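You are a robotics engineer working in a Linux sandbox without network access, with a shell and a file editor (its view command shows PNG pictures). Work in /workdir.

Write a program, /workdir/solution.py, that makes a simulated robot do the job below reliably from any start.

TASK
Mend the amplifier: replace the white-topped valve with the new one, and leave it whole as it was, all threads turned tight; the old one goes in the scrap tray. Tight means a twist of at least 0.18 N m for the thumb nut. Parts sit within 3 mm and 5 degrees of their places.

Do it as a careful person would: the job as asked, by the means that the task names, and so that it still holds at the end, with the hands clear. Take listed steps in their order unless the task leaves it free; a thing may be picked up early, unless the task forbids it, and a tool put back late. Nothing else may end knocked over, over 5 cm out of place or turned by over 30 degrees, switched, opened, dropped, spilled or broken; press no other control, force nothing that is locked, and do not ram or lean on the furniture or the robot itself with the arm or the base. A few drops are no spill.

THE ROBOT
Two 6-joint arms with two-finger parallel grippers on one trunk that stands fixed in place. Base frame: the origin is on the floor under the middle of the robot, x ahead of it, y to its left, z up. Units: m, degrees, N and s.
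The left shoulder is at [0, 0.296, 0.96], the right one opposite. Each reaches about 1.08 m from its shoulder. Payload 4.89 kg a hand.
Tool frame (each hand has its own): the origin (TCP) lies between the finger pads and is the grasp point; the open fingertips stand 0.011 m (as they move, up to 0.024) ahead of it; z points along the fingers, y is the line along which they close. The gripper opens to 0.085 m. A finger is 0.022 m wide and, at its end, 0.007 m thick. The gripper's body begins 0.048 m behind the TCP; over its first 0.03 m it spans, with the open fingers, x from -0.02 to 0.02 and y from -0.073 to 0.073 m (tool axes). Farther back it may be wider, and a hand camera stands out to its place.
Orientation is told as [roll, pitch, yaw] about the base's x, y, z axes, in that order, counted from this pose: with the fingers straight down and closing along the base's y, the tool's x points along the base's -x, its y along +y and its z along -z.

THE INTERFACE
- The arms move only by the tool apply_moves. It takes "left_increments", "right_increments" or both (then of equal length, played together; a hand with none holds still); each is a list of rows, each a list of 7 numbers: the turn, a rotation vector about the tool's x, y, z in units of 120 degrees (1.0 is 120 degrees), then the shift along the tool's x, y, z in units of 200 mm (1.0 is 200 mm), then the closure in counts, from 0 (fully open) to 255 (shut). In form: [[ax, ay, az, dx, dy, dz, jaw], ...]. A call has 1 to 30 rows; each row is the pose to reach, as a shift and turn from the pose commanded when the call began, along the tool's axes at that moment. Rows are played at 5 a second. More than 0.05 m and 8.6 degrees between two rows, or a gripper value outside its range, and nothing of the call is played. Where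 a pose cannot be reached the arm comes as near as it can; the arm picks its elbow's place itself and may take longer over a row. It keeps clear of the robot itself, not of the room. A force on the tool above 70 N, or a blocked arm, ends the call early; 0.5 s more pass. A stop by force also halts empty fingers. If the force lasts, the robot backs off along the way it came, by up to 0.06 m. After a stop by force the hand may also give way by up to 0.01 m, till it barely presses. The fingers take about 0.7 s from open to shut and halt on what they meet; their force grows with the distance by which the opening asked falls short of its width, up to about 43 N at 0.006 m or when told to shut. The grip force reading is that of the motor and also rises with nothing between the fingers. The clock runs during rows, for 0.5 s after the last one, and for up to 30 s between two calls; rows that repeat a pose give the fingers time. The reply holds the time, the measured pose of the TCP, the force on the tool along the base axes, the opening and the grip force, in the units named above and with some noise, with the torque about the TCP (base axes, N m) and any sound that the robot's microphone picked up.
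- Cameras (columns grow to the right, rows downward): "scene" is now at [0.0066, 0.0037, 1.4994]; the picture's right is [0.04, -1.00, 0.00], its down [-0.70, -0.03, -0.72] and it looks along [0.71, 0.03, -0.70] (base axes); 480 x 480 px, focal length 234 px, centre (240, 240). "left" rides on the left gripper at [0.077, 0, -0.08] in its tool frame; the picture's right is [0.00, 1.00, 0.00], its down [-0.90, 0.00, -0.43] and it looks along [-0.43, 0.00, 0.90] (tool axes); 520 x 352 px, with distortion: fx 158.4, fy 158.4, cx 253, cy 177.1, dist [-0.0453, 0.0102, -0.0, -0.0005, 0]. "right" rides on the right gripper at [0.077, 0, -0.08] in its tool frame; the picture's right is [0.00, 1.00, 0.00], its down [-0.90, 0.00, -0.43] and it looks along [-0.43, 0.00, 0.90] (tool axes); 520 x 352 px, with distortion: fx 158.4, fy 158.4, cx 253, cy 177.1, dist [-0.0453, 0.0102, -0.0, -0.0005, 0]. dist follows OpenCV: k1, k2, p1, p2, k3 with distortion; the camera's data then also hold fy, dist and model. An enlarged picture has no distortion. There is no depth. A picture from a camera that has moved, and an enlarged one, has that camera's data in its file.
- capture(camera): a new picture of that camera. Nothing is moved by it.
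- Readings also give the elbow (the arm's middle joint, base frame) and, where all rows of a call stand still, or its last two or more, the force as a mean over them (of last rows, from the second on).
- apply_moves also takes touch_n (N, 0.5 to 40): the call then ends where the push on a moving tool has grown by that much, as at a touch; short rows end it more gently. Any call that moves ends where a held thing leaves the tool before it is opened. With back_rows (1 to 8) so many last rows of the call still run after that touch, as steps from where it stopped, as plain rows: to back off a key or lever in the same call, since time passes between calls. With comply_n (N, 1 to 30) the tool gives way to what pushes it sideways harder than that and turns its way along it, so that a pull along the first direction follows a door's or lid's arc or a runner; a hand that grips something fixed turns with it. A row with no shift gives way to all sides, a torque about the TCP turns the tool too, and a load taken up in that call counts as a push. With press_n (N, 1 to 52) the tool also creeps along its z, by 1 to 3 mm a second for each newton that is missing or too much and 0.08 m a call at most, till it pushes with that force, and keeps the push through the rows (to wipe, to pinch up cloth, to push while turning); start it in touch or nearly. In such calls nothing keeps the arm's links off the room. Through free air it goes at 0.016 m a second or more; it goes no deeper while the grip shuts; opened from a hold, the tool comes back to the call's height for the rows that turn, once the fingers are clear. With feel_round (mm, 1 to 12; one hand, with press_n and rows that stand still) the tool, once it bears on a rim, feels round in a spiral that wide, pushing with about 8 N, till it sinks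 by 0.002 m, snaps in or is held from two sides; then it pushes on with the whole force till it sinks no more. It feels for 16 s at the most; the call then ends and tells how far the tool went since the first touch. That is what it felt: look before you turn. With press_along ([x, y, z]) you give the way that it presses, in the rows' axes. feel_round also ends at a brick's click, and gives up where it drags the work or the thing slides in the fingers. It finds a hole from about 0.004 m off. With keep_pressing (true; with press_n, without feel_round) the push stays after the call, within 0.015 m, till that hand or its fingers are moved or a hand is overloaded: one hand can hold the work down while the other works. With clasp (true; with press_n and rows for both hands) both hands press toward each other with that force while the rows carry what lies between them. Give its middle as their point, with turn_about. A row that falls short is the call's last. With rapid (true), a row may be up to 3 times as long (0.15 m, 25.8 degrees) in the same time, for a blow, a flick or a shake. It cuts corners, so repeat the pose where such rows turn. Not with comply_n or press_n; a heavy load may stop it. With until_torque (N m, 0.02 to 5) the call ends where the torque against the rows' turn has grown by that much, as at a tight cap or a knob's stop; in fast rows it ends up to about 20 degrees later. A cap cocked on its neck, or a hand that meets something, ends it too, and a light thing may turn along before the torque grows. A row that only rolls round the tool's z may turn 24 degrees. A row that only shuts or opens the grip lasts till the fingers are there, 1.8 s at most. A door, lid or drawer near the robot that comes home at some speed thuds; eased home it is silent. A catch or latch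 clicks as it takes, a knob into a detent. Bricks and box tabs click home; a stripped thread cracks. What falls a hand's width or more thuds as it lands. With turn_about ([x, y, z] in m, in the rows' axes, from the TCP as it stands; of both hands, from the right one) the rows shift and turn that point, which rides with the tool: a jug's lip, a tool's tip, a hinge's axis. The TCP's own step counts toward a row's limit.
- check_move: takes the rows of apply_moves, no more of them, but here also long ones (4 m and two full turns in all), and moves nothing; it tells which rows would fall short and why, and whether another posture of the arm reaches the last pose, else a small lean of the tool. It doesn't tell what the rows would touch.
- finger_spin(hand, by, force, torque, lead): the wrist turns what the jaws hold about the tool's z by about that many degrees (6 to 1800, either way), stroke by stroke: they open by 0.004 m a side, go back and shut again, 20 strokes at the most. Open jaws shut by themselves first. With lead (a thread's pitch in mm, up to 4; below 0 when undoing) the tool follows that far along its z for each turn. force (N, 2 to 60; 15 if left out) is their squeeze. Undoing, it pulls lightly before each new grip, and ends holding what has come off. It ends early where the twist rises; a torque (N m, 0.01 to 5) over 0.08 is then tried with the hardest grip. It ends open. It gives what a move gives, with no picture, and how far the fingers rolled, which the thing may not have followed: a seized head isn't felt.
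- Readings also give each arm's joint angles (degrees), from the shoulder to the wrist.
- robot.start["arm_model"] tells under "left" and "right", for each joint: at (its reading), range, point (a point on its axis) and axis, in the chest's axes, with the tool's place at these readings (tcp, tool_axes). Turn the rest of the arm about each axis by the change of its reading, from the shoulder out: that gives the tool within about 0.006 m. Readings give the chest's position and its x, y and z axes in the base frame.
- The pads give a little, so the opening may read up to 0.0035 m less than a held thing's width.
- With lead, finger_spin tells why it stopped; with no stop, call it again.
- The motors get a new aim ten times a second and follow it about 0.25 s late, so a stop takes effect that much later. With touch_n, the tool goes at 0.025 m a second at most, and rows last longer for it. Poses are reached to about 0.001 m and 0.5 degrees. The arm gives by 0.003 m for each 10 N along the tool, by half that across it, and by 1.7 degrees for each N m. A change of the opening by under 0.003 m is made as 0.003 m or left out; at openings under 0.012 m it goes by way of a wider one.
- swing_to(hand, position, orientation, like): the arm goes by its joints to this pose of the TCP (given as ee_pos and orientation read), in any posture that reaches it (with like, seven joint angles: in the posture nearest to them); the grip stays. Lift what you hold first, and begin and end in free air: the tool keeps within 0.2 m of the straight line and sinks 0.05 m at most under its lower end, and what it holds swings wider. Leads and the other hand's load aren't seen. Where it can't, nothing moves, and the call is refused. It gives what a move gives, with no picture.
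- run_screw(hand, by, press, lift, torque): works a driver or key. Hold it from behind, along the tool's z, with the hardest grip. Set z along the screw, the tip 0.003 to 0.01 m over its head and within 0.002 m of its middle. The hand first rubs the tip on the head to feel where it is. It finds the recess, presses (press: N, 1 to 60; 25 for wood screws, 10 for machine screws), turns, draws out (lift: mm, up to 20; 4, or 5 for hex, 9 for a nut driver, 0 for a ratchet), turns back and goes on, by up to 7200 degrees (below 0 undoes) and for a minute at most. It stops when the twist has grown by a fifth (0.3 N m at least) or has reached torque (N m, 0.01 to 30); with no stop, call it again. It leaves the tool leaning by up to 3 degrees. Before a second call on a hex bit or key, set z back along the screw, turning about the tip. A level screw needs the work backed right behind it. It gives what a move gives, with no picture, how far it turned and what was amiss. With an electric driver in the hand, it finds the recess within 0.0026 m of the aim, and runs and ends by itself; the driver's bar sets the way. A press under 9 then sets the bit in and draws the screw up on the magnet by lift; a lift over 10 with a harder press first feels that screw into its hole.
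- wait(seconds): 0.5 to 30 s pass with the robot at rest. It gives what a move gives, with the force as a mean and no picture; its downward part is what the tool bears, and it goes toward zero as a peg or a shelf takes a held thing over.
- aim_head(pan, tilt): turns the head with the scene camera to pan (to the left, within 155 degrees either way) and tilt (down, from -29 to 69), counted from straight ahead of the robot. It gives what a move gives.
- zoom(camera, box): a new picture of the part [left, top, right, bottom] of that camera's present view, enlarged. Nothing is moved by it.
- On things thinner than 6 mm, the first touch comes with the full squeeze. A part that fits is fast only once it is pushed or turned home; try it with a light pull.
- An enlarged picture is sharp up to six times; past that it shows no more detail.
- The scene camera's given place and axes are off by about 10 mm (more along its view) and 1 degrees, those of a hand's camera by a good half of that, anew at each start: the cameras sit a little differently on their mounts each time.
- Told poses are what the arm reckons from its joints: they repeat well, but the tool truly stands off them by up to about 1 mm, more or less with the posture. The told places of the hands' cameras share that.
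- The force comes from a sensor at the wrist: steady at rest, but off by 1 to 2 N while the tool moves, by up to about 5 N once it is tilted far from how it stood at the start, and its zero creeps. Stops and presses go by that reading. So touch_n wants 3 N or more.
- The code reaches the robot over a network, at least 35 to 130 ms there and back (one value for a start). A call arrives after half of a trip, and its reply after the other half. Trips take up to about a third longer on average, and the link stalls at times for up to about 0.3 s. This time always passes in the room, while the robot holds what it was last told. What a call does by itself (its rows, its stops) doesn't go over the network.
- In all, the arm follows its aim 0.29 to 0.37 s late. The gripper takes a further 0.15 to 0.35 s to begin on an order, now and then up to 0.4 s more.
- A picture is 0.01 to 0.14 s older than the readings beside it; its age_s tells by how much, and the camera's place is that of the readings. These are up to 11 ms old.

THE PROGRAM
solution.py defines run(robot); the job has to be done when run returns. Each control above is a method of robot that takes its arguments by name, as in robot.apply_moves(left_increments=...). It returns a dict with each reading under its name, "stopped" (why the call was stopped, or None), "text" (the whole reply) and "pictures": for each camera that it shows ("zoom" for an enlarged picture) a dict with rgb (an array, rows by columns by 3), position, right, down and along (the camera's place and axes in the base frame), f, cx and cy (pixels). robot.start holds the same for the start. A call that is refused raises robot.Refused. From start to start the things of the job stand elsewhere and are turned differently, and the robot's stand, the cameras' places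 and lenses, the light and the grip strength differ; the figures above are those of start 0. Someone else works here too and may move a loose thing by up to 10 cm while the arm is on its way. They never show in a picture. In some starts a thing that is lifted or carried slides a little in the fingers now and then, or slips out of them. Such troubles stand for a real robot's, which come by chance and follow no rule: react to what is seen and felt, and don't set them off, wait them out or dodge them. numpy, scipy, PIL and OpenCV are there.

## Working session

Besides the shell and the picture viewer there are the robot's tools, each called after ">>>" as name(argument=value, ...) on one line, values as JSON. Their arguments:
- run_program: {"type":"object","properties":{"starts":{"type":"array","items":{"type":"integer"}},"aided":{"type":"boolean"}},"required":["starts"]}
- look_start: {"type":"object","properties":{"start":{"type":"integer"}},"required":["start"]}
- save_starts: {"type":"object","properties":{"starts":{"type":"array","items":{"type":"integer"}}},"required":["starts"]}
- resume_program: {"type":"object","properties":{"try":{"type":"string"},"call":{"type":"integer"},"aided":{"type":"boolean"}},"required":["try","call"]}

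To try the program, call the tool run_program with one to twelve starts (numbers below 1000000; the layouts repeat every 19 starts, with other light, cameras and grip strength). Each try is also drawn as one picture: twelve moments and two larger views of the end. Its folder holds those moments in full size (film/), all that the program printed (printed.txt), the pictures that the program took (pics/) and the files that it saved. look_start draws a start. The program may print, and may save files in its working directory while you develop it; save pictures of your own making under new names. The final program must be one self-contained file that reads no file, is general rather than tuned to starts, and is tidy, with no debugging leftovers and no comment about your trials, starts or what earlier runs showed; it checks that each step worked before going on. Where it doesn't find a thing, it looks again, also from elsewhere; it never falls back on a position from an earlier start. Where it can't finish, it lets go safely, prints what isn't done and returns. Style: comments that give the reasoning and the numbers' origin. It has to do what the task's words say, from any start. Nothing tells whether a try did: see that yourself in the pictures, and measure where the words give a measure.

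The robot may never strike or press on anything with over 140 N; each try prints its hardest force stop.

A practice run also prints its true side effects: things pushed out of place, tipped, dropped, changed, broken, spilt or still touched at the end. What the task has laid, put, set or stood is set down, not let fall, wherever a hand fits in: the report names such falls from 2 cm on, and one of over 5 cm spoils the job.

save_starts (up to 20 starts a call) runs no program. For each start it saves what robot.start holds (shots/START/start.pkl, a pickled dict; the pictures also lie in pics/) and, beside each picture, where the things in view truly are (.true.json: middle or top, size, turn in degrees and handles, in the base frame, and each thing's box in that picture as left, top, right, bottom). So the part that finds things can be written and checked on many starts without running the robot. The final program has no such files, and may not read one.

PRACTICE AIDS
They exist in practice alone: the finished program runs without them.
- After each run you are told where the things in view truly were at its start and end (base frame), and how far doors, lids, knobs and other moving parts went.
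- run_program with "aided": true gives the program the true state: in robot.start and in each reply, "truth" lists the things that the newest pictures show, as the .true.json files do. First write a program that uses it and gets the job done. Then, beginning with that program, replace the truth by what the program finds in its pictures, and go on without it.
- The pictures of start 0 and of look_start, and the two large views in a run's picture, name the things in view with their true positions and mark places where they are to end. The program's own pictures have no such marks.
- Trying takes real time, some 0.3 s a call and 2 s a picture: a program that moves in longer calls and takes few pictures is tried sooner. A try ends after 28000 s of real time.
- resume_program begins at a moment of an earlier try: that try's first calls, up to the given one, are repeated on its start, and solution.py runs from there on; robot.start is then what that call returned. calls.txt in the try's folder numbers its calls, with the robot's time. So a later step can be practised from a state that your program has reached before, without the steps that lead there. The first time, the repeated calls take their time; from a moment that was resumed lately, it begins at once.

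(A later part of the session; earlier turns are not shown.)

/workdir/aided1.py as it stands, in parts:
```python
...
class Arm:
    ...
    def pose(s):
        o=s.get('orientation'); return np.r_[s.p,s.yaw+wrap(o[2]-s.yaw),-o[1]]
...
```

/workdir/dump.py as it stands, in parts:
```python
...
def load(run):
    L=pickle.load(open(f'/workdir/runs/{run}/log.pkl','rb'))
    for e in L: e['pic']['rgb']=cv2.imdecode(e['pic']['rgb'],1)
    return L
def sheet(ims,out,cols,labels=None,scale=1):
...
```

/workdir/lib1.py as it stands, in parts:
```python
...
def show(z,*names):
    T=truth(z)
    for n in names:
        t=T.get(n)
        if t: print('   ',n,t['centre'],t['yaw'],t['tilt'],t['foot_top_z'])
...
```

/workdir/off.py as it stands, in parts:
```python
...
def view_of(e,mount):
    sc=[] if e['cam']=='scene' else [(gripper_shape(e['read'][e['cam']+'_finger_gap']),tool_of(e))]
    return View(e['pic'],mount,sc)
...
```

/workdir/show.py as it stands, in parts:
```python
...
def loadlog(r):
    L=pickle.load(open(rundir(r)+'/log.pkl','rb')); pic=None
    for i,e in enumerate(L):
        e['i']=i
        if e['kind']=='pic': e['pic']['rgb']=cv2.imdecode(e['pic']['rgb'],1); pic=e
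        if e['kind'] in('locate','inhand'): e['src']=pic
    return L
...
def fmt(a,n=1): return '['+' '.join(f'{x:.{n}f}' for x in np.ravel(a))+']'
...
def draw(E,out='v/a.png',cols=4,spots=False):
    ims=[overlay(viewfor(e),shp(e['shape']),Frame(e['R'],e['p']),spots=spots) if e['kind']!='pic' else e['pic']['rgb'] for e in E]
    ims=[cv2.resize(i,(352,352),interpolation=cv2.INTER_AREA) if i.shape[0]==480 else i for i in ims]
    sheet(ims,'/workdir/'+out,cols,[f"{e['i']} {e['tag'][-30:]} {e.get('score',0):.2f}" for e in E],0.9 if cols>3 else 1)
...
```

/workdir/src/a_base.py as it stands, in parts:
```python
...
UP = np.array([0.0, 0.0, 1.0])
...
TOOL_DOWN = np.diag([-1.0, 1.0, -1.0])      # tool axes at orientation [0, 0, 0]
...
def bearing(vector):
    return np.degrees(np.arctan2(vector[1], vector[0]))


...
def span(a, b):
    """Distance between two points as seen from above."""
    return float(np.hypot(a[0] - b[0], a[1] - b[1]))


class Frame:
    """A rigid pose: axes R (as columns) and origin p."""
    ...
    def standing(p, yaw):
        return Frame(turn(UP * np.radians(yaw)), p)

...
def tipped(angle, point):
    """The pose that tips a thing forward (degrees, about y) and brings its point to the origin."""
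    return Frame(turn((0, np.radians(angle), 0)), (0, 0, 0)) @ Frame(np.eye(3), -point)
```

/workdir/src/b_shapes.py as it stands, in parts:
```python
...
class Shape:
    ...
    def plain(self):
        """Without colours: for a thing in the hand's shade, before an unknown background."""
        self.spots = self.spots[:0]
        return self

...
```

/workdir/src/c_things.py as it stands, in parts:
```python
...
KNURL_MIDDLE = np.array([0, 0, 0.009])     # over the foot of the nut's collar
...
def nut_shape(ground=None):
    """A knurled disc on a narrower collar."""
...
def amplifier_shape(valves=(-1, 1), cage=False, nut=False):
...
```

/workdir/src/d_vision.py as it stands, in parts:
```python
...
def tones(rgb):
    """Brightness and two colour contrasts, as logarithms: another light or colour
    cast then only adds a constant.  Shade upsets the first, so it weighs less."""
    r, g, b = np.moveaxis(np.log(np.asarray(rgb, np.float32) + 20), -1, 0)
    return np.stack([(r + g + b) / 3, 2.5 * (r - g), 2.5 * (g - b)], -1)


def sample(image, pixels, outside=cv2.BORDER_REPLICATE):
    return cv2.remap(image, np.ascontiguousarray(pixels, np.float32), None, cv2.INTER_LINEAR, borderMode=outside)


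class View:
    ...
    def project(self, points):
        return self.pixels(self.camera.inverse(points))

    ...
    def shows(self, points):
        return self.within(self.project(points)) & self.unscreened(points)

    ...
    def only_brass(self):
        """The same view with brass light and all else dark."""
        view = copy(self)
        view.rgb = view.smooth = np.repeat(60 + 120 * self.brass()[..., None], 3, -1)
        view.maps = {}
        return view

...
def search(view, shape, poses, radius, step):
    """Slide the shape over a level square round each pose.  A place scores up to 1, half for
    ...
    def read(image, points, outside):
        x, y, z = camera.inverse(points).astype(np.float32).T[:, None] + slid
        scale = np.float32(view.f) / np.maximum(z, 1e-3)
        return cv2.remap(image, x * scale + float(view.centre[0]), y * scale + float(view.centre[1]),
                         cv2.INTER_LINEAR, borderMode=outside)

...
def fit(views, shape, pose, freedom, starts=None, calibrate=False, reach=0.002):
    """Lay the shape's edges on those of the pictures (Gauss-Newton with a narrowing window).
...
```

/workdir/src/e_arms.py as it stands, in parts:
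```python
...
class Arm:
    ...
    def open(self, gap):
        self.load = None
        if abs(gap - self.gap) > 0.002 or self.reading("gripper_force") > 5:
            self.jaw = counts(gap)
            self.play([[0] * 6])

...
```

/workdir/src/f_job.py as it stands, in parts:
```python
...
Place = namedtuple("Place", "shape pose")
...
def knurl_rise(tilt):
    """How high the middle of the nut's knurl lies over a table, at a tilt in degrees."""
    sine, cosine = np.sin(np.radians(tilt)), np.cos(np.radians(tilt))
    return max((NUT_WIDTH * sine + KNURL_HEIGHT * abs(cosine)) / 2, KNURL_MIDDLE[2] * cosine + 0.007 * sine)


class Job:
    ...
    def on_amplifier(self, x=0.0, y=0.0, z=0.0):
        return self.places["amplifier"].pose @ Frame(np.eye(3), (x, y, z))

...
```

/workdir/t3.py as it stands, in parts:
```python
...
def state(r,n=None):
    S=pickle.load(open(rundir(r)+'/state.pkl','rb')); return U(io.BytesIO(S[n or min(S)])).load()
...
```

View /workdir/v/a.png

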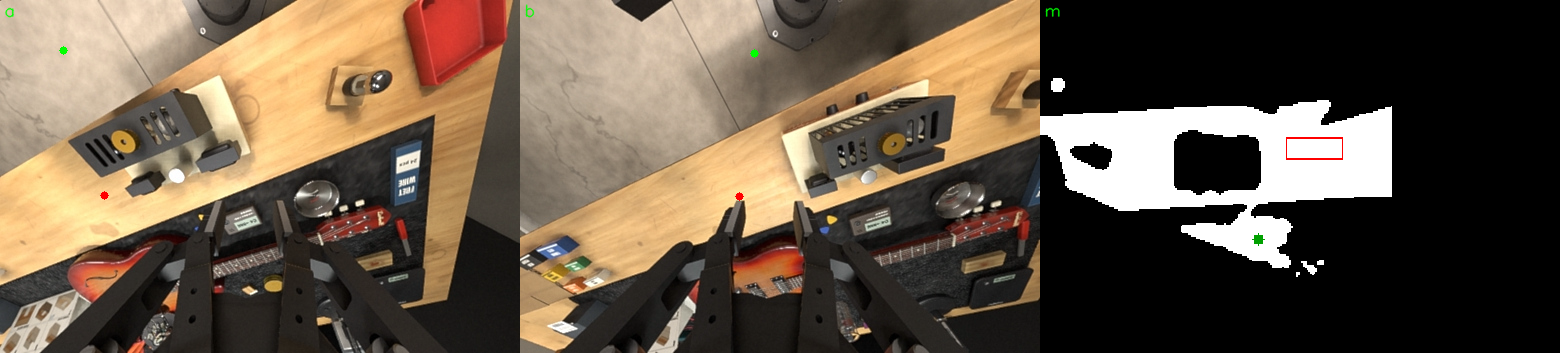

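```bash
cd /workdir && cat > t21.py <<'E'
exec(open('/workdir/t3.py').read().split("if __name__")[0])
def maps(r):
    L=loadlog(r); job=state(r); arm=job.top_hand
    E=[e for e in L if e['kind']=='pic' and 'bare_wood' in e['tag']]
    places={k:v for k,v in job.places.items() if k in('tray','new valve')}
    places['amplifier']=Place(amplifier_shape(cage=True,nut=True),job.on_amplifier())
    A=job.on_amplifier(); ticks=np.arange(-100,101)*.005
    local=np.stack(np.meshgrid(ticks,ticks,[0.0],indexing='ij'),-1)[:,:,0]; points=A(local)
    near=(np.abs(local[...,:2])<(0.08,0.22)).all(-1); im=np.zeros((201,201,3),np.uint8); W=np.zeros((201,201),bool); B=W.copy(); S=W.copy()
    for e in E:
        view=view_of(e,arm.mount); view.screens+=list(places.values())
        colours=sample(view.smooth,view.project(points)); tone=tones(colours); shown=view.shows(points.reshape(-1,3)).reshape(near.shape)
        if not (shown&near).any(): continue
        wood=np.median(tone[shown&near],axis=0)
        warm=tone[...,1:].sum(-1)>0.72*wood[1:].sum(); plain=((tone-wood)/(-0.9,0.35,0.45)<1).all(-1)
        bl=colours[...,0]>0.85*np.percentile(view.smooth[...,0],99.9)
        W|=shown&plain&warm; B|=shown&plain&bl; S|=shown
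    im[S]=(60,60,60); im[B]=(0,120,255); im[W]=255
    return im[::-1,::-1].copy()
if __name__=='__main__':
    from multiprocessing import Pool
    R=[d.split('/')[-1] for p in sys.argv[1:] for d in sorted(glob.glob('/workdir/runs/'+p+'*')) if os.path.exists(d+'/state.pkl')]
    def safe(r):
        try: return maps(r)
        except Exception as e: return np.zeros((201,201,3),np.uint8)
    out=Pool(4).map(safe,R)
    sheet([o[30:170] for o in out],'/workdir/v/a.png',8,[r[-3:] for r in R],1)
E
sed -i '1i import os' t21.py; python3 t21.py 047 048 049 050 051
```

```text
(no output)
```

View /workdir/v/a.png

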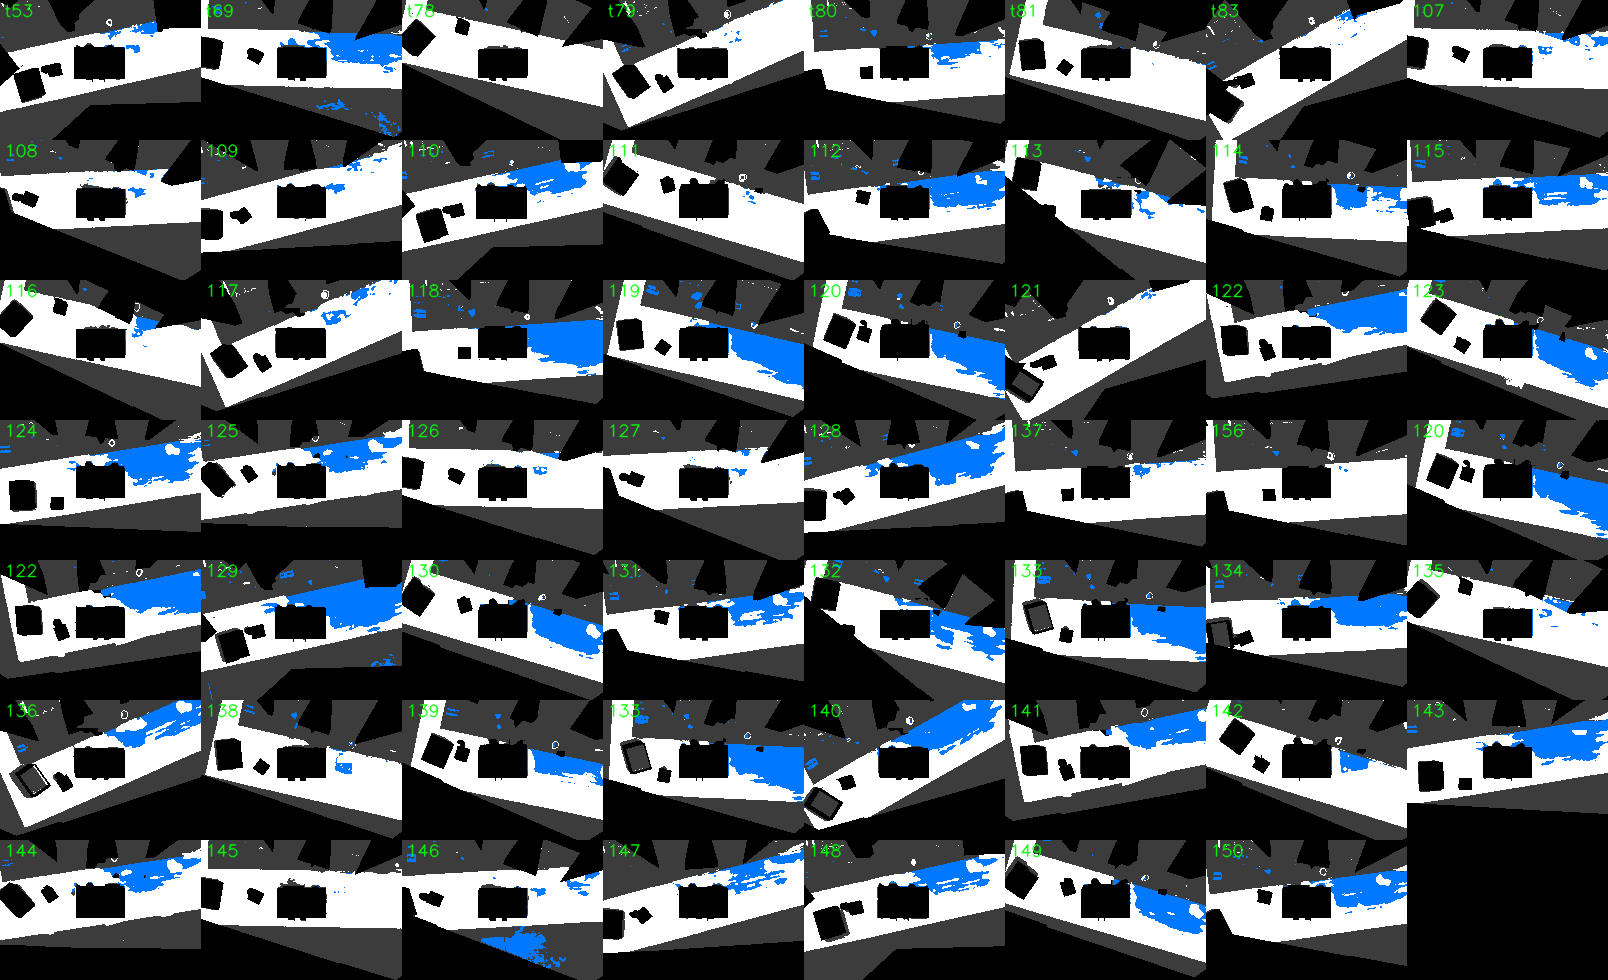

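```bash
cd /workdir && grep -n "def tones" -A8 src/*.py; cat > t22.py <<'E'
import os
exec(open('/workdir/t3.py').read().split("if __name__")[0])
def stat(r):
    L=loadlog(r); job=state(r); arm=job.top_hand
    E=[e for e in L if e['kind']=='pic' and 'bare_wood' in e['tag']]
    places={k:v for k,v in job.places.items() if k in('tray','new valve')}
    places['amplifier']=Place(amplifier_shape(cage=True,nut=True),job.on_amplifier())
    A=job.on_amplifier(); ticks=np.arange(-100,101)*.005
    local=np.stack(np.meshgrid(ticks,ticks,[0.0],indexing='ij'),-1)[:,:,0]; points=A(local)
    near=(np.abs(local[...,:2])<(0.08,0.22)).all(-1); W=np.zeros((201,201),bool); V=[]
    for e in E:
        view=view_of(e,arm.mount); view.screens+=list(places.values())
        colours=sample(view.smooth,view.project(points)); tone=tones(colours); shown=view.shows(points.reshape(-1,3)).reshape(near.shape)
        if not (shown&near).any(): continue
        wood=np.median(tone[shown&near],axis=0)
        ratio=tone[...,1:].sum(-1)/wood[1:].sum(); plain=((tone-wood)/(-0.9,0.35,0.45)<1).all(-1)
        W|=shown&plain&(ratio>.72); V.append((shown&plain,ratio,wood))
    front=~np.logical_or.accumulate(cv2.dilate(cv2.medianBlur(W.astype(np.uint8),5),np.ones((9,9)))>0,0)&(local[...,0]<0)
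    x=np.concatenate([ra[s&front] for s,ra,w in V])
    return f"{r[-3:]}:{np.median(x):.2f}/{np.percentile(x,97):.2f}" if len(x)>30 else r[-3:]+':-'
from multiprocessing import Pool
R=[d.split('/')[-1] for p in sys.argv[1:] for d in sorted(glob.glob('/workdir/runs/'+p+'*')) if os.path.exists(d+'/state.pkl')]
print(*Pool(4).map(stat,R))
E
python3 t22.py 047 048 049 050 051; python3 show.py 051_start133 all 84 400 | cut -c1-190 | grep -v "overlook/travel\|look_round/travel" | head -50
```

```text
src/d_vision.py:9:def tones(rgb):
src/d_vision.py-10-    """Brightness and two colour contrasts, as logarithms: another light or colour
src/d_vision.py-11-    cast then only adds a constant.  Shade upsets the first, so it weighs less."""
src/d_vision.py-12-    r, g, b = np.moveaxis(np.log(np.asarray(rgb, np.float32) + 20), -1, 0)
src/d_vision.py-13-    return np.stack([(r + g + b) / 3, 2.5 * (r - g), 2.5 * (g - b)], -1)
src/d_vision.py-14-
src/d_vision.py-15-
src/d_vision.py-16-def sample(image, pixels, outside=cv2.BORDER_REPLICATE):
src/d_vision.py-17-    return cv2.remap(image, np.ascontiguousarray(pixels, np.float32), None, cv2.INTER_LINEAR, borderMode=outside)
t53:0.37/0.53 t69:0.38/0.54 t78:0.45/0.56 t79:0.40/0.63 t80:0.47/0.49 t81:0.39/0.42 t83:0.38/0.49 107:0.45/0.55 108:0.41/0.51 109:0.48/0.51 110:0.44/0.55 111:0.34/0.57 112:0.47/0.52 113:0.36/0.41 114:0.39/0.46 115:0.38/0.47 116:0.39/0.62 117:0.41/0.46 118:0.50/0.53 119:0.50/0.57 120:0.42/0.48 121:0.42/0.57 122:0.51/0.58 123:0.42/0.58 124:0.41/0.49 125:0.45/0.60 126:0.45/0.49 127:0.45/0.58 128:0.45/0.50 137:0.38/0.45 156:0.38/0.41 120:0.42/0.48 122:0.51/0.58 129:0.51/0.62 130:0.41/0.50 131:0.30/0.41 132:0.43/0.46 133:0.38/0.54 134:0.41/0.48 135:0.55/0.62 136:0.40/0.48 138:0.42/0.46 139:0.40/0.49 133:0.38/0.54 140:0.43/0.47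 141:0.47/0.55 142:0.43/0.54 143:0.38/0.63 144:0.51/0.65 145:0.41/0.47 146:0.36/0.44 147:0.39/0.55 148:0.32/0.53 149:0.43/0.54 150:0.39/0.42
84 130.1 unscrew_nut/stroke_start r n1 [732.6 -169.8 1017.9] [0.1 -0.2 -145.3] F[0.5 0.2 0.0] Tz0.0 g36.7/0   
85 132.0 unscrew_nut r n1 [732.3 -169.3 1018.0] [-0.1 -0.3 -145.4] F[-2.7 0.8 0.2] Tz-0.02 g24.8/34   
86 135.5 unscrew_nut r n14 [732.4 -169.5 1018.7] [0.3 0.0 164.6] F[-0.4 -0.3 0.1] Tz0.02 g24.1/32   
87 137.4 unscrew_nut/is_threaded r n6 [732.5 -169.4 1029.0] [0.3 -0.1 164.5] F[0.0 0.0 -1.1] Tz0.0 g24.1/33 {'touch_n': 4}  
88 144.2 unscrew_nut/park_nut/carry_nut r n30 [749.6 -365.9 993.4] [-0.2 -0.1 3.2] F[0.0 -0.2 -0.4] Tz0.0 g24.1/32   
89 145.6 unscrew_nut/park_nut/carry_nut r n14 [748.6 -452.6 933.5] [0.5 0.0 2.8] F[0.1 0.4 0.1] Tz0.0 g13.6/0  STOP ['stopped in row 5 (right hand): the held thing left the tool; the command
90 145.6 NOTE STATE 73 find_nut
91 146.7 unscrew_nut/find_nut/leads_to_nut r n1 [748.5 -452.8 933.6] [0.5 0.0 2.8] F[0.2 0.3 0.4] Tz0.01 g41.6/0   
102 160.6 take_off_nut/unscrew_nut/find_nut LOC r rres s=0.73 d[0.5 -0.3 13.3] 19.5 tilt178.7 
103 168.9 unscrew_nut/put_nut_aside/pick r n1 [708.4 -412.3 1059.3] [-0.3 -0.1 -39.1] F[0.5 -0.1 -0.2] Tz0.0 g37.4/0   
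104 174.4 nut/put_nut_aside/pick/approach/travel r n24 [708.6 -448.9 929.2] [0.3 -30.1 89.8] F[0.4 1.1 -0.7] Tz0.01 g37.4/0   
106 174.4 off_nut/unscrew_nut/put_nut_aside/pick/watch/see LOC r r0.015 s=0.63 d[0.2 0.9 1.2] -0.0 tilt178.7 
107 175.4 unscrew_nut/put_nut_aside/pick r n1 [710.2 -443.9 921.7] [-0.3 -29.9 90.0] F[0.3 0.9 -1.2] Tz0.01 g37.4/0   
108 178.3 unscrew_nut/put_nut_aside/pick r n11 [708.9 -417.7 878.3] [-0.3 -29.9 90.1] F[0.3 0.9 -1.2] Tz0.01 g37.4/0 {'touch_n': 5}  
110 178.3 take_off_nut/unscrew_nut/put_nut_aside/pick/see LOC r r0.008 s=0.57 d[-0.0 -0.1 0.4] -0.0 tilt178.7 
111 179.4 unscrew_nut/put_nut_aside/pick r n1 [709.9 -419.1 878.5] [0.3 -30.1 89.8] F[0.2 1.4 -1.1] Tz-0.01 g37.4/0   
112 181.5 unscrew_nut/put_nut_aside/pick r n1 [709.8 -419.1 878.7] [0.3 -30.0 89.8] F[0.4 1.3 -1.1] Tz0.0 g24.1/34   
113 188.4 put_nut_aside/park_nut/carry_nut/carry r n30 [673.7 -416.8 919.7] [0.2 41.5 -52.8] F[0.1 2.6 -1.4] Tz0.1 g24.1/34   
114 191.1 put_nut_aside/park_nut/carry_nut/carry r n10 [663.1 -416.6 881.4] [0.0 59.9 -90.0] F[-0.4 2.0 -2.3] Tz-0.09 g24.1/34   
115 193.1 ew_nut/put_nut_aside/park_nut/set_down r n13 [663.3 -416.5 871.6] [0.0 59.9 -89.9] F[-0.1 2.2 -1.2] Tz-0.05 g24.1/34 {'touch_n': 3.5} STOP 
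116 194.3 ew_nut/put_nut_aside/park_nut/set_down r n1 [663.3 -416.6 871.6] [0.0 59.9 -89.9] F[-0.1 2.3 -1.4] Tz-0.05 g37.1/0   
117 195.8 ew_nut/put_nut_aside/park_nut/set_down r n4 [663.4 -469.0 901.7] [0.1 59.9 -89.8] F[0.3 2.1 -2.3] Tz-0.01 g37.1/0   
118 195.8 NOTE STATE 97 find_nut
119 197.1 t_aside/park_nut/find_nut/leads_to_nut r n1 [663.4 -467.8 901.7] [0.1 59.9 -89.8] F[0.3 2.3 -2.5] Tz0.0 g42.0/0   
130 214.8 _nut/unscrew_nut/put_nut_aside/park_nut/find_nut LOC r rres s=0.48 d[7.9 -1.4 19.0] 150.2 tilt140.1 
135 227.4 _nut/unscrew_nut/put_nut_aside/park_nut/find_nut LOC r rres s=0.31 d[1.5 -5.7 14.6] -41.6 tilt97.3 
140 240.6 _nut/unscrew_nut/put_nut_aside/park_nut/find_nut LOC r rres s=0.27 d[2.9 9.6 -3.2] 179.9 tilt103.7 
145 252.8 _nut/unscrew_nut/put_nut_aside/park_nut/find_nut LOC r rres s=0.42 d[20.8 10.9 -22.7] -179.8 tilt68.2 
150 265.6 _nut/unscrew_nut/put_nut_aside/park_nut/find_nut LOC r rres s=0.34 d[-12.0 14.8 -11.2] 81.1 tilt73.9 
151 274.9 d_nut/leads_to_nut/changes/rest/travel r n8 [400.4 -499.5 1220.9] [0.1 -0.1 -0.2] F[0.6 -0.3 -0.5] Tz0.0 g42.0/0   
153 274.9 NOTE STATE 126 giveup
154 276.7 let_go l n4 [399.3 380.0 1269.7] [0.0 0.0 0.0] F[-0.3 0.1 -0.1] Tz-0.01 g85.1/0   
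155 277.8 rest/travel l n2 [400.5 379.7 1220.2] [0.0 0.0 0.0] F[-0.2 0.4 0.9] Tz0.01 g85.1/0   
156 279.3 let_go r n4 [400.3 -499.6 1270.7] [0.0 0.0 -0.2] F[0.1 -0.4 -0.7] Tz0.0 g42.0/0   
157 280.4 rest/travel r n2 [400.2 -500.2 1219.6] [0.1 0.1 -0.2] F[0.2 -0.2 0.3] Tz0.01 g42.0/0   
```

```bash
cd /workdir && python3 - <<'E'
exec(open('/workdir/show.py').read().split("if __name__")[0])
L=loadlog('051_start133')
for e in L[119:132]: print(e['i'],e['kind'],e.get('tag','')[-30:], fmt(e['p']*1000) if 'p' in e else '')
draw([e for e in L[119:131] if e['kind'] in('pic','locate')],cols=3)
E
sed -n '/^def resolve/,/^def [a-z]*_[a-z]*(.*$/p' src/d_vision.py | head -120; grep -n "def only_brass" -B22 -A14 src/d_vision.py
```

```text
119 move park_nut/find_nut/leads_to_nut 
120 move t/leads_to_nut/overlook/travel 
121 pic park_nut/find_nut/leads_to_nut 
122 move t/leads_to_nut/overlook/travel 
123 pic park_nut/find_nut/leads_to_nut 
124 move t/leads_to_nut/overlook/travel 
125 pic park_nut/find_nut/leads_to_nut 
126 move nut/find_nut/look_round/travel 
127 pic e/park_nut/find_nut/look_round 
128 move nut/find_nut/look_round/travel 
129 pic e/park_nut/find_nut/look_round 
130 locate ut_nut_aside/park_nut/find_nut [667.3 -394.4 868.6]
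131 move nut/find_nut/look_round/travel 
def resolve(views, shape, guesses, radius, floor, twin, masks=(), detailed=None, plausible=lambda pose: True):
    """The best fit of a thing that may lie any way, but not sunk into the floor (a height).
    Each guess is slid over each view (and over masks made from the views); those that score best,
    at one place in all, are fitted to all.  The twin turns it into a pose with the same outline."""
    half = shape.bounds[1] - shape.middle

    def promise(lead):
        return sum(match.score for match in lead) - span(lead[0].pose.p, lead[-1].pose.p) / (12 * shape.grain)

    def finish(pose):
        found = fit(views, detailed or shape, pose, (0.002, 5), reach=0.0008)
        sunk = found.pose(shape.middle)[2] < floor + half.min() - 0.005
        return found if plausible(found.pose) and not sunk else Fit(pose, 0.0, -np.inf)

    fits = [Fit(guesses[0], 0.0, -np.inf)]
    for pictures in filter(None, (views, masks)):
        leads = [[search(view, shape, [guess], radius, shape.grain / 2) for view in pictures] for guess in guesses]
        leads = [[matches[0] for matches in lead] for lead in leads if all(lead)]
        for lead in sorted(leads, key=promise, reverse=True)[:15]:
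            starts = [match.pose for match in lead]
            pose = fit(pictures, shape, starts[0], (1.5 * shape.grain, 15), starts, reach=shape.grain / 2).pose
            fits += [finish(pose), finish(pose @ twin)]
    for _ in range(3 if views else 0):      # a fit may have only the top right: rock it by 8 degrees about that
        best = max(fits, key=lambda found: found.support).pose
        top = Frame(best.R, best(shape.middle + upper_face(best) * half))
        rocks = [Frame(turn(np.radians(8) * axis), (0, 0, 0)) for axis in np.r_[np.eye(3), -np.eye(3)]]
        fits += [finish(top @ rock @ top.inverse @ best) for rock in rocks]
    return max(fits, key=lambda found: found.support)


def fit(views, shape, pose, freedom, starts=None, calibrate=False, reach=0.002):
    """Lay the shape's edges on those of the pictures (Gauss-Newton with a narrowing window).

    freedom: how far the pose may be off, along (m) and about (degrees) the base axes.
    With calibrate the camera's place on its mount is found as well; each view then begins at
    its own pose in starts, and may stray by what the arm's reckoning does (0.4 mm, 0.15 deg).
    The quality is the share of the visible edge points that found a picture edge; the
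    support is how many more did so than would by chance (45 %).  Points that crowd onto
    one place of a picture, as on a wall seen edge on, count as one."""
    def weights(shift, angle):
        return 1 / np.maximum(np.r_[np.broadcast_to(shift, 3), np.radians(np.broadcast_to(angle, 3))], 1e-7) ** 2

    prior = np.r_[weights(*freedom), weights((0.004, 0.004, 0.008), 0.6) if calibrate else weights(0, 0),
                  np.tile(weights(0.0004, 0.15) if calibrate else weights(0, 0), len(views))]
    state, first, mount = np.zeros(len(prior)), pose, views[0].mount
    for k, window in enumerate(np.geomspace(reach, 0.0004, 10)):
        normal, right, found = np.diag(prior), -prior * state, []
        for i, view in enumerate(views):
            own = slice(12 + 6 * i, 18 + 6 * i)
            shown = pose.moved(state[own][:3], state[own][3:])
            measured_at = starts[i] if starts and k == 0 else shown
            points, normals = view.facing_edges(shape, measured_at)
            keep = view.shows(points)
            if keep.sum() < 8:
                continue
            points, normals, camera = points[keep], normals[keep], view.camera
            scale = view.f / np.linalg.norm(points.mean(0) - camera.p)
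            offsets, sure = view.edge_offsets(points, normals, np.clip(window * scale, 1.2, 12))
            target = view.project(points) + offsets[:, None] * normals
            points = shown(measured_at.inverse(points))
            local = camera.inverse(points)
            misfit = ((target - view.pixels(local)) * normals).sum(1)
            by_local = np.c_[normals, -(normals * local[:, :2]).sum(1) / local[:, 2]] * view.f / local[:, 2:]
            by_shift = by_local @ camera.R.T
            jacobian = np.zeros((len(points), len(prior)))
            jacobian[:, :6] = jacobian[:, own] = np.c_[by_shift, np.cross(points - pose.p, by_shift)]
            jacobian[:, 6:12] = -np.c_[by_local, np.cross(local, by_local)]
            weighted = jacobian.T * sure * min(1, 60 / len(points))    # neighbours share their errors
            normal, right = normal + weighted @ jacobian, right + weighted @ misfit
            found.append((sure, target / scale))
        if not found:
            return Fit(first, 0.0, -np.inf)
        change = np.linalg.solve(normal, right)
        state += change
        pose = first.moved(state[:3], state[3:6])
        if calibrate:
            mount += change[6:12]
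    sure = np.concatenate([sure for sure, _ in found])
    share = np.concatenate([1 / (cdist(at, at) < 0.6 * shape.pitch * MM).sum(1) for _, at in found])
    return Fit(pose, float(share @ sure / share.sum()), float(share @ (sure - 0.45)))
48-        eye, clear = self.camera.p, np.ones(len(points), bool)
49-        for shape, pose in self.screens:
50-            clear &= ~shape.hides(pose.inverse(eye), pose.inverse(points))
51-        return clear
52-
53-    def shows(self, points):
54-        return self.within(self.project(points)) & self.unscreened(points)
55-
56-    def colours(self, points):
57-        return sample(self.smooth, self.project(points)[None])[0]
58-
59-    def is_dark(self, points):
60-        """Black paint shows under 0.45 of the picture's brightest parts, wood and cream 0.7 or more."""
61-        return np.percentile(self.colours(points)[:, 0], 30) < 0.56 * np.percentile(self.smooth[..., 0], 95)
62-
63-    def brass(self):
64-        """How much each pixel looks like brass (0 to 1): its yellow exceeds its red by 0.8 or
65-        more, where wood's does by 0.55 at most.  The gleaming stripes of a knurl are filled in."""
66-        _, red, yellow = np.moveaxis(tones(self.smooth), -1, 0)
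67-        mask = np.clip((yellow - red - 0.65) / 0.25, 0, 1) * (red < 0.57 * yellow)     # redder is orange paint
68-        return cv2.morphologyEx(mask, cv2.MORPH_CLOSE, cv2.getStructuringElement(cv2.MORPH_ELLIPSE, (11, 11)))
69-
70:    def only_brass(self):
71-        """The same view with brass light and all else dark."""
72-        view = copy(self)
73-        view.rgb = view.smooth = np.repeat(60 + 120 * self.brass()[..., None], 3, -1)
74-        view.maps = {}
75-        return view
76-
77-    def votes_for_brass(self, points):
78-        """1 where a point shows next to brass, -0.5 where it does not, 0 where it is hidden or in a lamp's glare."""
79-        columns, rows = np.clip(self.project(points), 0, self.size - 1).astype(int).T
80-        near = cv2.dilate(self.brass(), np.ones((5, 5), np.uint8))
81-        glare = self.smooth[..., :2].min(-1) > 0.9 * self.smooth.max()
82-        return self.shows(points) * (near - 0.5 * (1 - near) * ~glare)[rows, columns]
83-
84-    def facing_edges(self, shape, pose, most=None):
```

View /workdir/v/a.png

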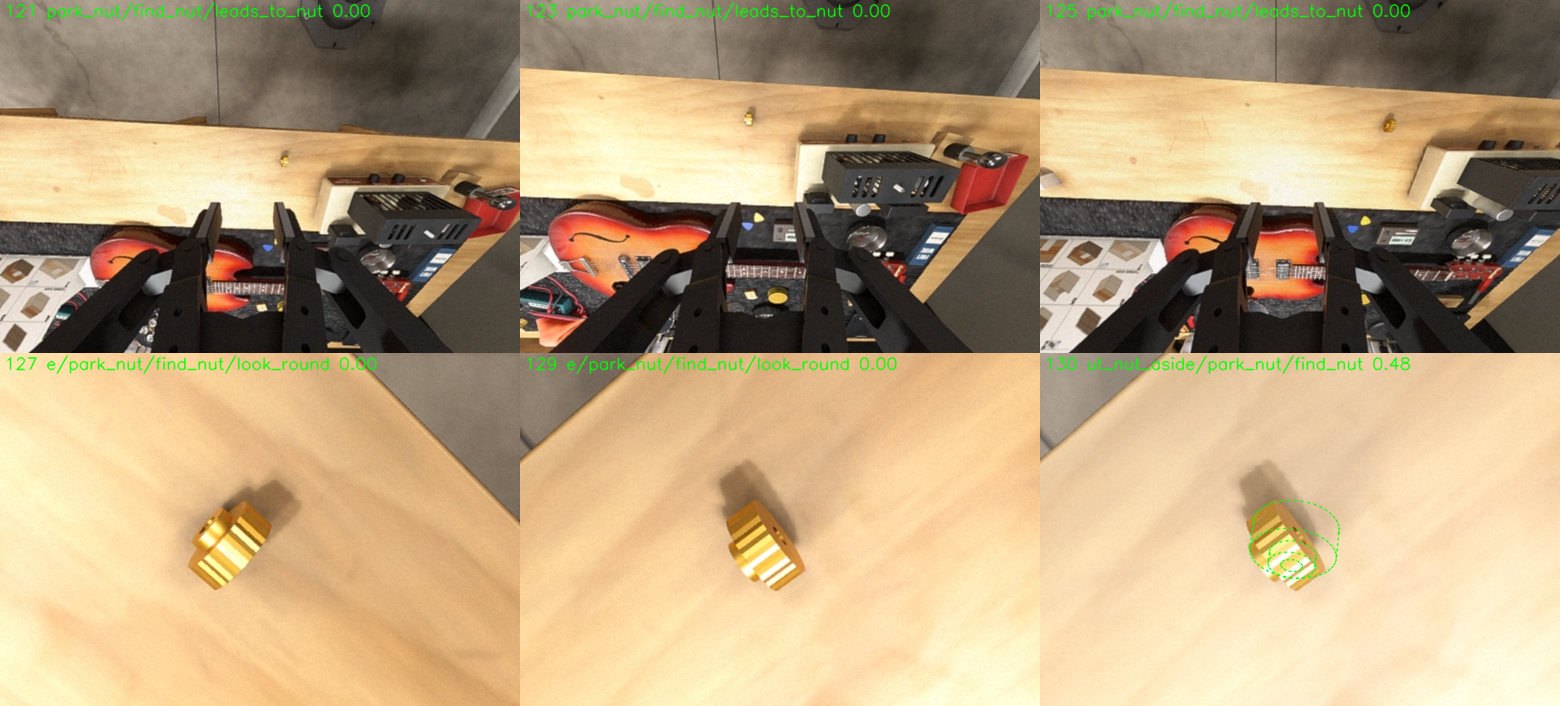

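```bash
cd /workdir && cat > t23.py <<'E'
import os
exec(open('/workdir/t3.py').read().split("if __name__")[0])
def cases(r):
    L=loadlog(r); out=[]
    for i,e in enumerate(L):
        if e['kind']=='locate' and e.get('radius')=='res' and 'find_nut' in e['tag']:
            P=[]
            for x in L[:i][::-1]:
                if x['kind']=='pic' and 'look_round' in x['tag']: P.insert(0,x)
                elif x['kind']!='move': break
            views=[view_of(x,e['mount']) for x in P[-2:]]
            for v in views: v.screens+=[(shp(a),Frame(R,p)) for a,R,p in e['screens']]
            g=Frame(*e['guess']); point=g(KNURL_MIDDLE)-(knurl_rise(0)-.01)*UP
            out.append((e,views,point))
    return out
def guesses_for(point):
    return [Frame.standing(point + (knurl_rise(tilt) - 0.01) * UP, way) @ tipped(tilt, KNURL_MIDDLE)
                       for tilt in (0, 25, 50, 70, 90, 110, 130, 155, 180) for way in range(0, 360, 20 if tilt % 180 else 360)]
if __name__=='__main__':
    e,views,point=cases('051_start133')[1]; shape=nut_shape().plain(); print(point)
    masks=[v.only_brass() for v in views]; G=guesses_for(point)
    for pics in(views,masks):
        leads=[[search(v,shape,[g],0.02,shape.grain/2) for v in pics] for g in G]
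        leads=[[m[0] for m in l] for l in leads if all(l)]
        pr=lambda lead: sum(m.score for m in lead)-span(lead[0].pose.p,lead[-1].pose.p)/(12*shape.grain)
        for l in sorted(leads,key=pr,reverse=True)[:15]:
            st=[m.pose for m in l]; pose=fit(pics,shape,st[0],(1.5*shape.grain,15),st,reach=shape.grain/2).pose
            f=fit(views,shape,pose,(0.002,5),reach=0.0008)
            print(round(st[0].tilt),round(bearing(st[0].R[:,2])),fmt([m.score for m in l],2),round(1000*span(st[0].p,st[1].p)),'->',round(f.pose.tilt),round(bearing(f.pose.R[:,2])),fmt(f.pose(KNURL_MIDDLE)*1000),round(f.quality,2),round(f.support,1))
        print()
    sheet([m.rgb.astype(np.uint8) for m in masks],'/workdir/v/a.png',2,['a','b'],1)
E
python3 t23.py; sed -n '/^def search/,/^def resolve/p' src/d_vision.py
```

```text
[ 0.6594 -0.393   0.8596]
25 120 [0.25 0.23] 2 -> 34 107 [666.7 -394.3 840.7] 0.42 -4.0
25 100 [0.22 0.16] 0 -> 34 106 [666.7 -394.4 840.9] 0.42 -4.6
25 -120 [0.18 0.23] 2 -> 49 -101 [663.5 -392.8 860.5] 0.45 -0.4
0 0 [0.25 0.15] 2 -> 23 -119 [663.2 -390.0 861.8] 0.4 -6.7
50 -100 [0.26 0.13] 2 -> 53 -101 [662.7 -392.2 864.0] 0.4 -6.9
25 140 [0.21 0.17] 2 -> 13 -147 [663.6 -390.3 859.1] 0.38 -8.7
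25 -100 [0.19 0.18] 2 -> 49 -108 [664.3 -390.1 858.4] 0.35 -14.3
155 60 [0.16 0.21] 2 -> 147 73 [662.9 -390.2 863.4] 0.44 -2.0
25 -40 [0.19 0.12] 0 -> 42 -45 [663.4 -390.1 862.1] 0.41 -6.0
70 -140 [0.15 0.20] 2 -> 75 -133 [662.9 -393.1 862.8] 0.43 -2.5
50 100 [0.17 0.17] 2 -> 63 97 [662.2 -395.2 866.2] 0.42 -3.8
25 180 [0.24 0.14] 4 -> 13 165 [656.5 -393.0 877.5] 0.37 -9.4
25 80 [0.17 0.11] 0 -> 35 106 [666.7 -394.2 840.7] 0.41 -5.8
130 40 [0.14 0.15] 0 -> 118 47 [661.9 -390.4 865.4] 0.42 -6.1
50 -120 [0.17 0.17] 3 -> 63 -105 [659.5 -391.8 863.1] 0.38 -10.0

25 120 [0.22 0.25] 0 -> 17 -152 [663.8 -390.2 859.8] 0.38 -9.1
25 140 [0.20 0.19] 0 -> 15 -163 [663.6 -390.0 860.8] 0.36 -11.8
0 0 [0.26 0.12] 0 -> 14 -142 [663.4 -390.2 860.0] 0.37 -9.2
50 -100 [0.26 0.09] 0 -> 56 -99 [663.2 -391.3 862.2] 0.43 -3.3
25 -120 [0.21 0.15] 2 -> 45 -104 [664.1 -392.8 857.9] 0.41 -5.1
50 -120 [0.17 0.14] 0 -> 56 -98 [663.4 -391.3 861.0] 0.43 -3.0
50 100 [0.21 0.13] 2 -> 68 97 [661.2 -395.3 870.1] 0.4 -6.7
70 100 [0.20 0.11] 0 -> 78 91 [662.8 -392.0 863.6] 0.54 9.9
50 140 [0.16 0.14] 0 -> 55 174 [662.8 -390.1 862.2] 0.4 -8.0
25 -100 [0.16 0.12] 0 -> 56 -99 [663.2 -391.2 862.2] 0.42 -4.3
25 160 [0.22 0.12] 3 -> 14 -142 [663.7 -390.3 858.9] 0.38 -8.6
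155 60 [0.12 0.15] 0 -> 136 73 [664.3 -392.7 857.1] 0.39 -12.2
130 60 [0.12 0.15] 0 -> 132 74 [663.8 -392.8 859.2] 0.41 -6.7
130 80 [0.17 0.09] 0 -> 125 81 [663.5 -391.4 861.0] 0.4 -10.0
25 -40 [0.15 0.10] 0 -> 42 -46 [663.6 -390.1 861.8] 0.41 -5.4

def search(view, shape, poses, radius, step):
    """Slide the shape over a level square round each pose.  A place scores up to 1, half for
    edges that run the right way and half for colours that differ as the model's do."""
    ticks = np.arange(-round(radius / step), round(radius / step) + 1) * step
    shifts = np.stack(np.meshgrid(ticks, ticks, [0.0]), -1).reshape(-1, 3)
    camera, matches = view.camera, []
    slid = (shifts @ camera.R).astype(np.float32).T[:, :, None]

    def read(image, points, outside):
        x, y, z = camera.inverse(points).astype(np.float32).T[:, None] + slid
        scale = np.float32(view.f) / np.maximum(z, 1e-3)
        return cv2.remap(image, x * scale + float(view.centre[0]), y * scale + float(view.centre[1]),
                         cv2.INTER_LINEAR, borderMode=outside)

    for pose in poses:
        tone, direction = view.features(0.6 * step * view.f / np.linalg.norm(pose.p - camera.p))
        points, normals = view.facing_edges(shape, pose, most=300 if radius > 0.02 else None)
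        spots = view.facing_spots(shape, pose)
        if radius <= 0.02:                  # in a narrow search it is known what stays out of sight
            keep = view.shows(points)
            points, normals, spots = points[keep], normals[keep], spots[view.shows(pose(spots[:, :3]))]
        if len(points) < 15:
            continue
        doubled = np.c_[normals[:, 0] ** 2 - normals[:, 1] ** 2, 2 * normals.prod(1)].astype(np.float32)
        score = read(direction, points, cv2.BORDER_CONSTANT).reshape(len(shifts), -1) @ doubled.ravel() / len(points)
        model = tones(spots[:, 3:])
        if len(spots) >= 5 and model.std(0).sum() > 0.3:    # colours tell something only where they differ
            seen = read(tone, pose(spots[:, :3]), cv2.BORDER_REPLICATE)
            sums, model = np.ones(len(spots), np.float32) @ seen, (model - model.mean(0)).ravel()
            seen = seen.reshape(len(shifts), -1)
            spread = np.einsum("gn,gn->g", seen, seen) - (sums ** 2).sum(1) / len(spots)
            score = score / 2 + seen @ model / (spread + model @ model + 0.01)
        else:
            score -= 0.15                   # edges alone match better by chance
        matches.append(Match(float(score.max()), pose.moved(shifts[score.argmax()])))
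    return sorted(matches, key=lambda match: -match.score)


def judge(view, shape, pose):
    """The score of one pose."""
    return max([0.0] + [match.score for match in search(view, shape, [pose], 0, 0.001)])


def locate(view, shape, guess, radius, swing):
    """The best pose within radius (m) and swing (degrees about the upright) of a guess:
    a coarse search, a fine one round its best three places, and then the edge fit."""
    def swung(pose, limit, step):
        n = int(np.ceil(limit / step))
        return [pose.moved(rotation=UP * np.radians(k * limit / max(n, 1))) for k in range(-n, n + 1)]

    step, swing = shape.grain, min(swing, shape.period / 2)
    angle = np.degrees(1.5 * step / shape.radius)
    tiles = int(np.ceil(radius / 0.11))     # what a thing shows of itself changes little over 0.1 m
    ticks = (np.arange(tiles) - (tiles - 1) / 2) * 2 * radius / tiles
    centres = [guess.moved((x, y, 0)) for x in ticks for y in ticks if np.hypot(x, y) <= radius]
    coarse = search(view, shape, [p for c in centres for p in swung(c, swing, angle)], radius / tiles, step)
    leads = []
    for match in coarse:
        if len(leads) < 3 and all(span(match.pose.p, lead.p) > 3 * step for lead in leads):
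            leads.append(match.pose)
    results = [Match(0.0, guess)]
    for lead in leads:
        for match in search(view, shape, swung(lead, min(swing, angle), angle / 3), step, step / 4)[:1]:
            pose = fit([view], shape, match.pose, ((0.01, 0.01, 0.001), (0, 0, min(swing, 10)))).pose
            results.append(Match(judge(view, shape, pose), pose))
    return max(results, key=lambda match: match.score)


def resolve(views, shape, guesses, radius, floor, twin, masks=(), detailed=None, plausible=lambda pose: True):
```

View /workdir/v/a.png

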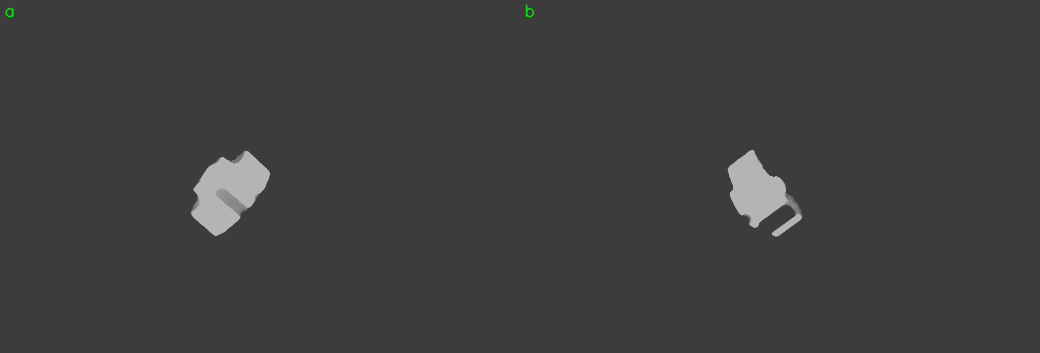

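```bash
cd /workdir && nproc; grep -n "^FITS\|^SURE\|FITS =\|SURE =" src/*.py; cat > t24.py <<'E'
exec(open('/workdir/t23.py').read().split("if __name__")[0])
def allfits(r):
    out=[]
    try: C=cases(r)
    except Exception as ex: return []
    for e,views,point in C:
        if len(views)<1: continue
        shape=nut_shape().plain(); masks=[v.only_brass() for v in views]; G=guesses_for(point); R=[]; t=time.process_time()
        twin=Frame(TOOL_DOWN,2*KNURL_MIDDLE)
        for k,pics in enumerate((views,masks)):
            leads=[[search(v,shape,[g],0.02,shape.grain/2) for v in pics] for g in G]
            leads=[[m[0] for m in l] for l in leads if all(l)]
            pr=lambda lead: sum(m.score for m in lead)-span(lead[0].pose.p,lead[-1].pose.p)/(12*shape.grain)
            for n,l in enumerate(sorted(leads,key=pr,reverse=True)):
                st=[m.pose for m in l]; pose=fit(pics,shape,st[0],(1.5*shape.grain,15),st,reach=shape.grain/2).pose
                for p in(pose,pose@twin):
                    f=fit(views,shape,p,(0.002,5),reach=0.0008); R.append((k,n,f.quality,f.support,f.pose.tilt,bearing(f.pose.R[:,2]),*f.pose(KNURL_MIDDLE)))
        out.append((r,e['i'],e['score'],Frame(e['R'],e['p']).tilt,np.array(R),time.process_time()-t))
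    return out
if __name__=='__main__':
    from multiprocessing import Pool
    R=[d.split('/')[-1] for d in sorted(glob.glob('/workdir/runs/0[45]*')) if os.path.exists(d+'/state.pkl') and d.split('/')[-1]>'040']
    res=[c for o in Pool(4).map(allfits,R,1) for c in o]; pickle.dump(res,open('/workdir/v/nutfits.pkl','wb'))
    for r,i,s,tilt,F,t in res:
        if not len(F): continue
        b=F[F[:,3].argmax()]; same=F[(np.abs(F[:,4]-b[4])<8)&(F[:,3]>0.8*b[3])&(np.linalg.norm(F[:,6:]-b[6:],axis=1)<.003)]
        if b[2]>0.5 or s>0.55: print(r,i,f'was {s:.2f} t{tilt:.0f} | best {b[2]:.2f} s{b[3]:.0f} t{b[4]:.0f} z{b[8]*1000:.0f} ranks',[int(same[same[:,0]==k,1].min()) if (same[:,0]==k).any() else -1 for k in(0,1)],len(same),f'{t:.0f}s')
    print(len(res))
E
timeout 570 python3 t24.py
```

```text
2
src/a_base.py:25:SURE = 0.4                                  # match score: between chance (0.3) and a true pose (0.5 or more)
src/a_base.py:26:FITS = 0.55                                 # share of edges that fit: between chance (0.45) and true (0.7 or more)
src/f_job.py:19:CAGE_FITS = 0.7             # over FITS, because its bars repeat: a pose some bars off still fits by two thirdsTraceback (most recent call last):
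  File "/workdir/t24.py", line 1, in <module>
    exec(open('/workdir/t23.py').read().split("if __name__")[0])
    ~~~~^^^^^^^^^^^^^^^^^^^^^^^^^^^^^^^^^^^^^^^^^^^^^^^^^^^^^^^^
  File "<string>", line 2
    exec(open('/workdir/t3.py').read().split("
                                             ^
SyntaxError: unterminated string literal (detected at line 2)
```

```bash
cd /workdir && sed -i "1s/.*/exec(open('\/workdir\/t23.py').read().split('\\\\nif __name__')[0])/" t24.py && head -1 t24.py && sed -i 's/Pool(4)/Pool(2)/' t24.py && OMP_NUM_THREADS=1 OPENBLAS_NUM_THREADS=1 timeout 575 python3 t24.py
```

```text
exec(open('/workdir/t23.py').read().split('\nif __name__')[0])
```

```bash
cd /workdir && cat > t25.py <<'E'
exec(open('/workdir/t23.py').read().split('\nif __name__')[0])
n=0; out=[]
for d in sorted(glob.glob('/workdir/runs/0[2345]*')):
    r=d.split('/')[-1]
    if not os.path.exists(d+'/log.pkl'): continue
    L=pickle.load(open(d+'/log.pkl','rb'))
    c=[round(e['score'],2) for e in L if e.get('kind')=='locate' and e.get('radius')=='res' and 'find_nut' in e['tag']]
    if c: print(r,c); n+=len(c)
print(n)
E
python3 t25.py | tail -70 | tr '\n' ';' | sed 's/_start/_/g'; python3 - <<'E'
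exec(open('/workdir/t24.py').read().split('\nif __name__')[0])
C=cases('051_start133')[1:2]; cases=lambda r:C
for r,i,s,tilt,F,t in allfits('x'):
    print(t); print(F[np.argsort(-F[:,3])[:14]].round(3))
E
```

```text
025_2 [np.float64(0.1), np.float64(0.22), 0.0, np.float64(0.23)];026_2 [0.78];027_2 [0.85];029_2 [0.82, 0.71, 0.82, 0.83];044_57 [0.72, 0.73, 0.79, 0.85];045_51 [0.85];045_52 [0.79];045_62 [0.84];047_69 [0.86];047_81 [0.83];048_107 [0.86];048_112 [0.83];048_116 [0.84];048_118 [0.33, 0.29];049_120 [0.73, 0.84];049_123 [0.83];050_132 [0.83, 0.83];050_133 [0.31, 0.28, 0.36, 0.47, 0.47, 0.6];050_136 [0.84];051_133 [0.73, 0.48, 0.31, 0.27, 0.42, 0.34];051_140 [0.85];051_141 [0.84];051_144 [0.83];051_147 [0.83];051_149 [0.82];47;45.399151433
[[  1.     53.      0.799  44.007  90.066  89.582   0.664  -0.393   0.86 ]
 [  1.     29.      0.788  42.745  90.02   89.565   0.664  -0.393   0.86 ]
 [  1.     27.      0.795  42.654  90.04   89.558   0.664  -0.393   0.86 ]
 [  1.     23.      0.792  42.52   90.008  89.525   0.664  -0.393   0.86 ]
 [  0.     39.      0.79   42.512  90.015  89.526   0.664  -0.393   0.86 ]
 [  0.     80.      0.79   42.489  90.016  89.525   0.664  -0.393   0.86 ]
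 [  1.     25.      0.79   42.478  90.009  89.526   0.664  -0.393   0.86 ]
 [  1.     32.      0.78   40.31   89.992  89.517   0.664  -0.393   0.86 ]
 [  1.     35.      0.663  25.051  92.709  89.825   0.663  -0.394   0.861]
 [  1.     27.      0.598  16.45   81.484 -92.975   0.663  -0.395   0.861]
 [  1.     53.      0.594  16.121  81.552 -92.887   0.663  -0.395   0.861]
 [  1.     32.      0.581  16.077  89.887 -90.386   0.664  -0.393   0.861]
 [  0.     80.      0.579  15.91   89.865 -90.425   0.664  -0.393   0.861]
 [  1.     25.      0.573  15.472  89.831 -90.425   0.664  -0.393   0.861]]
```

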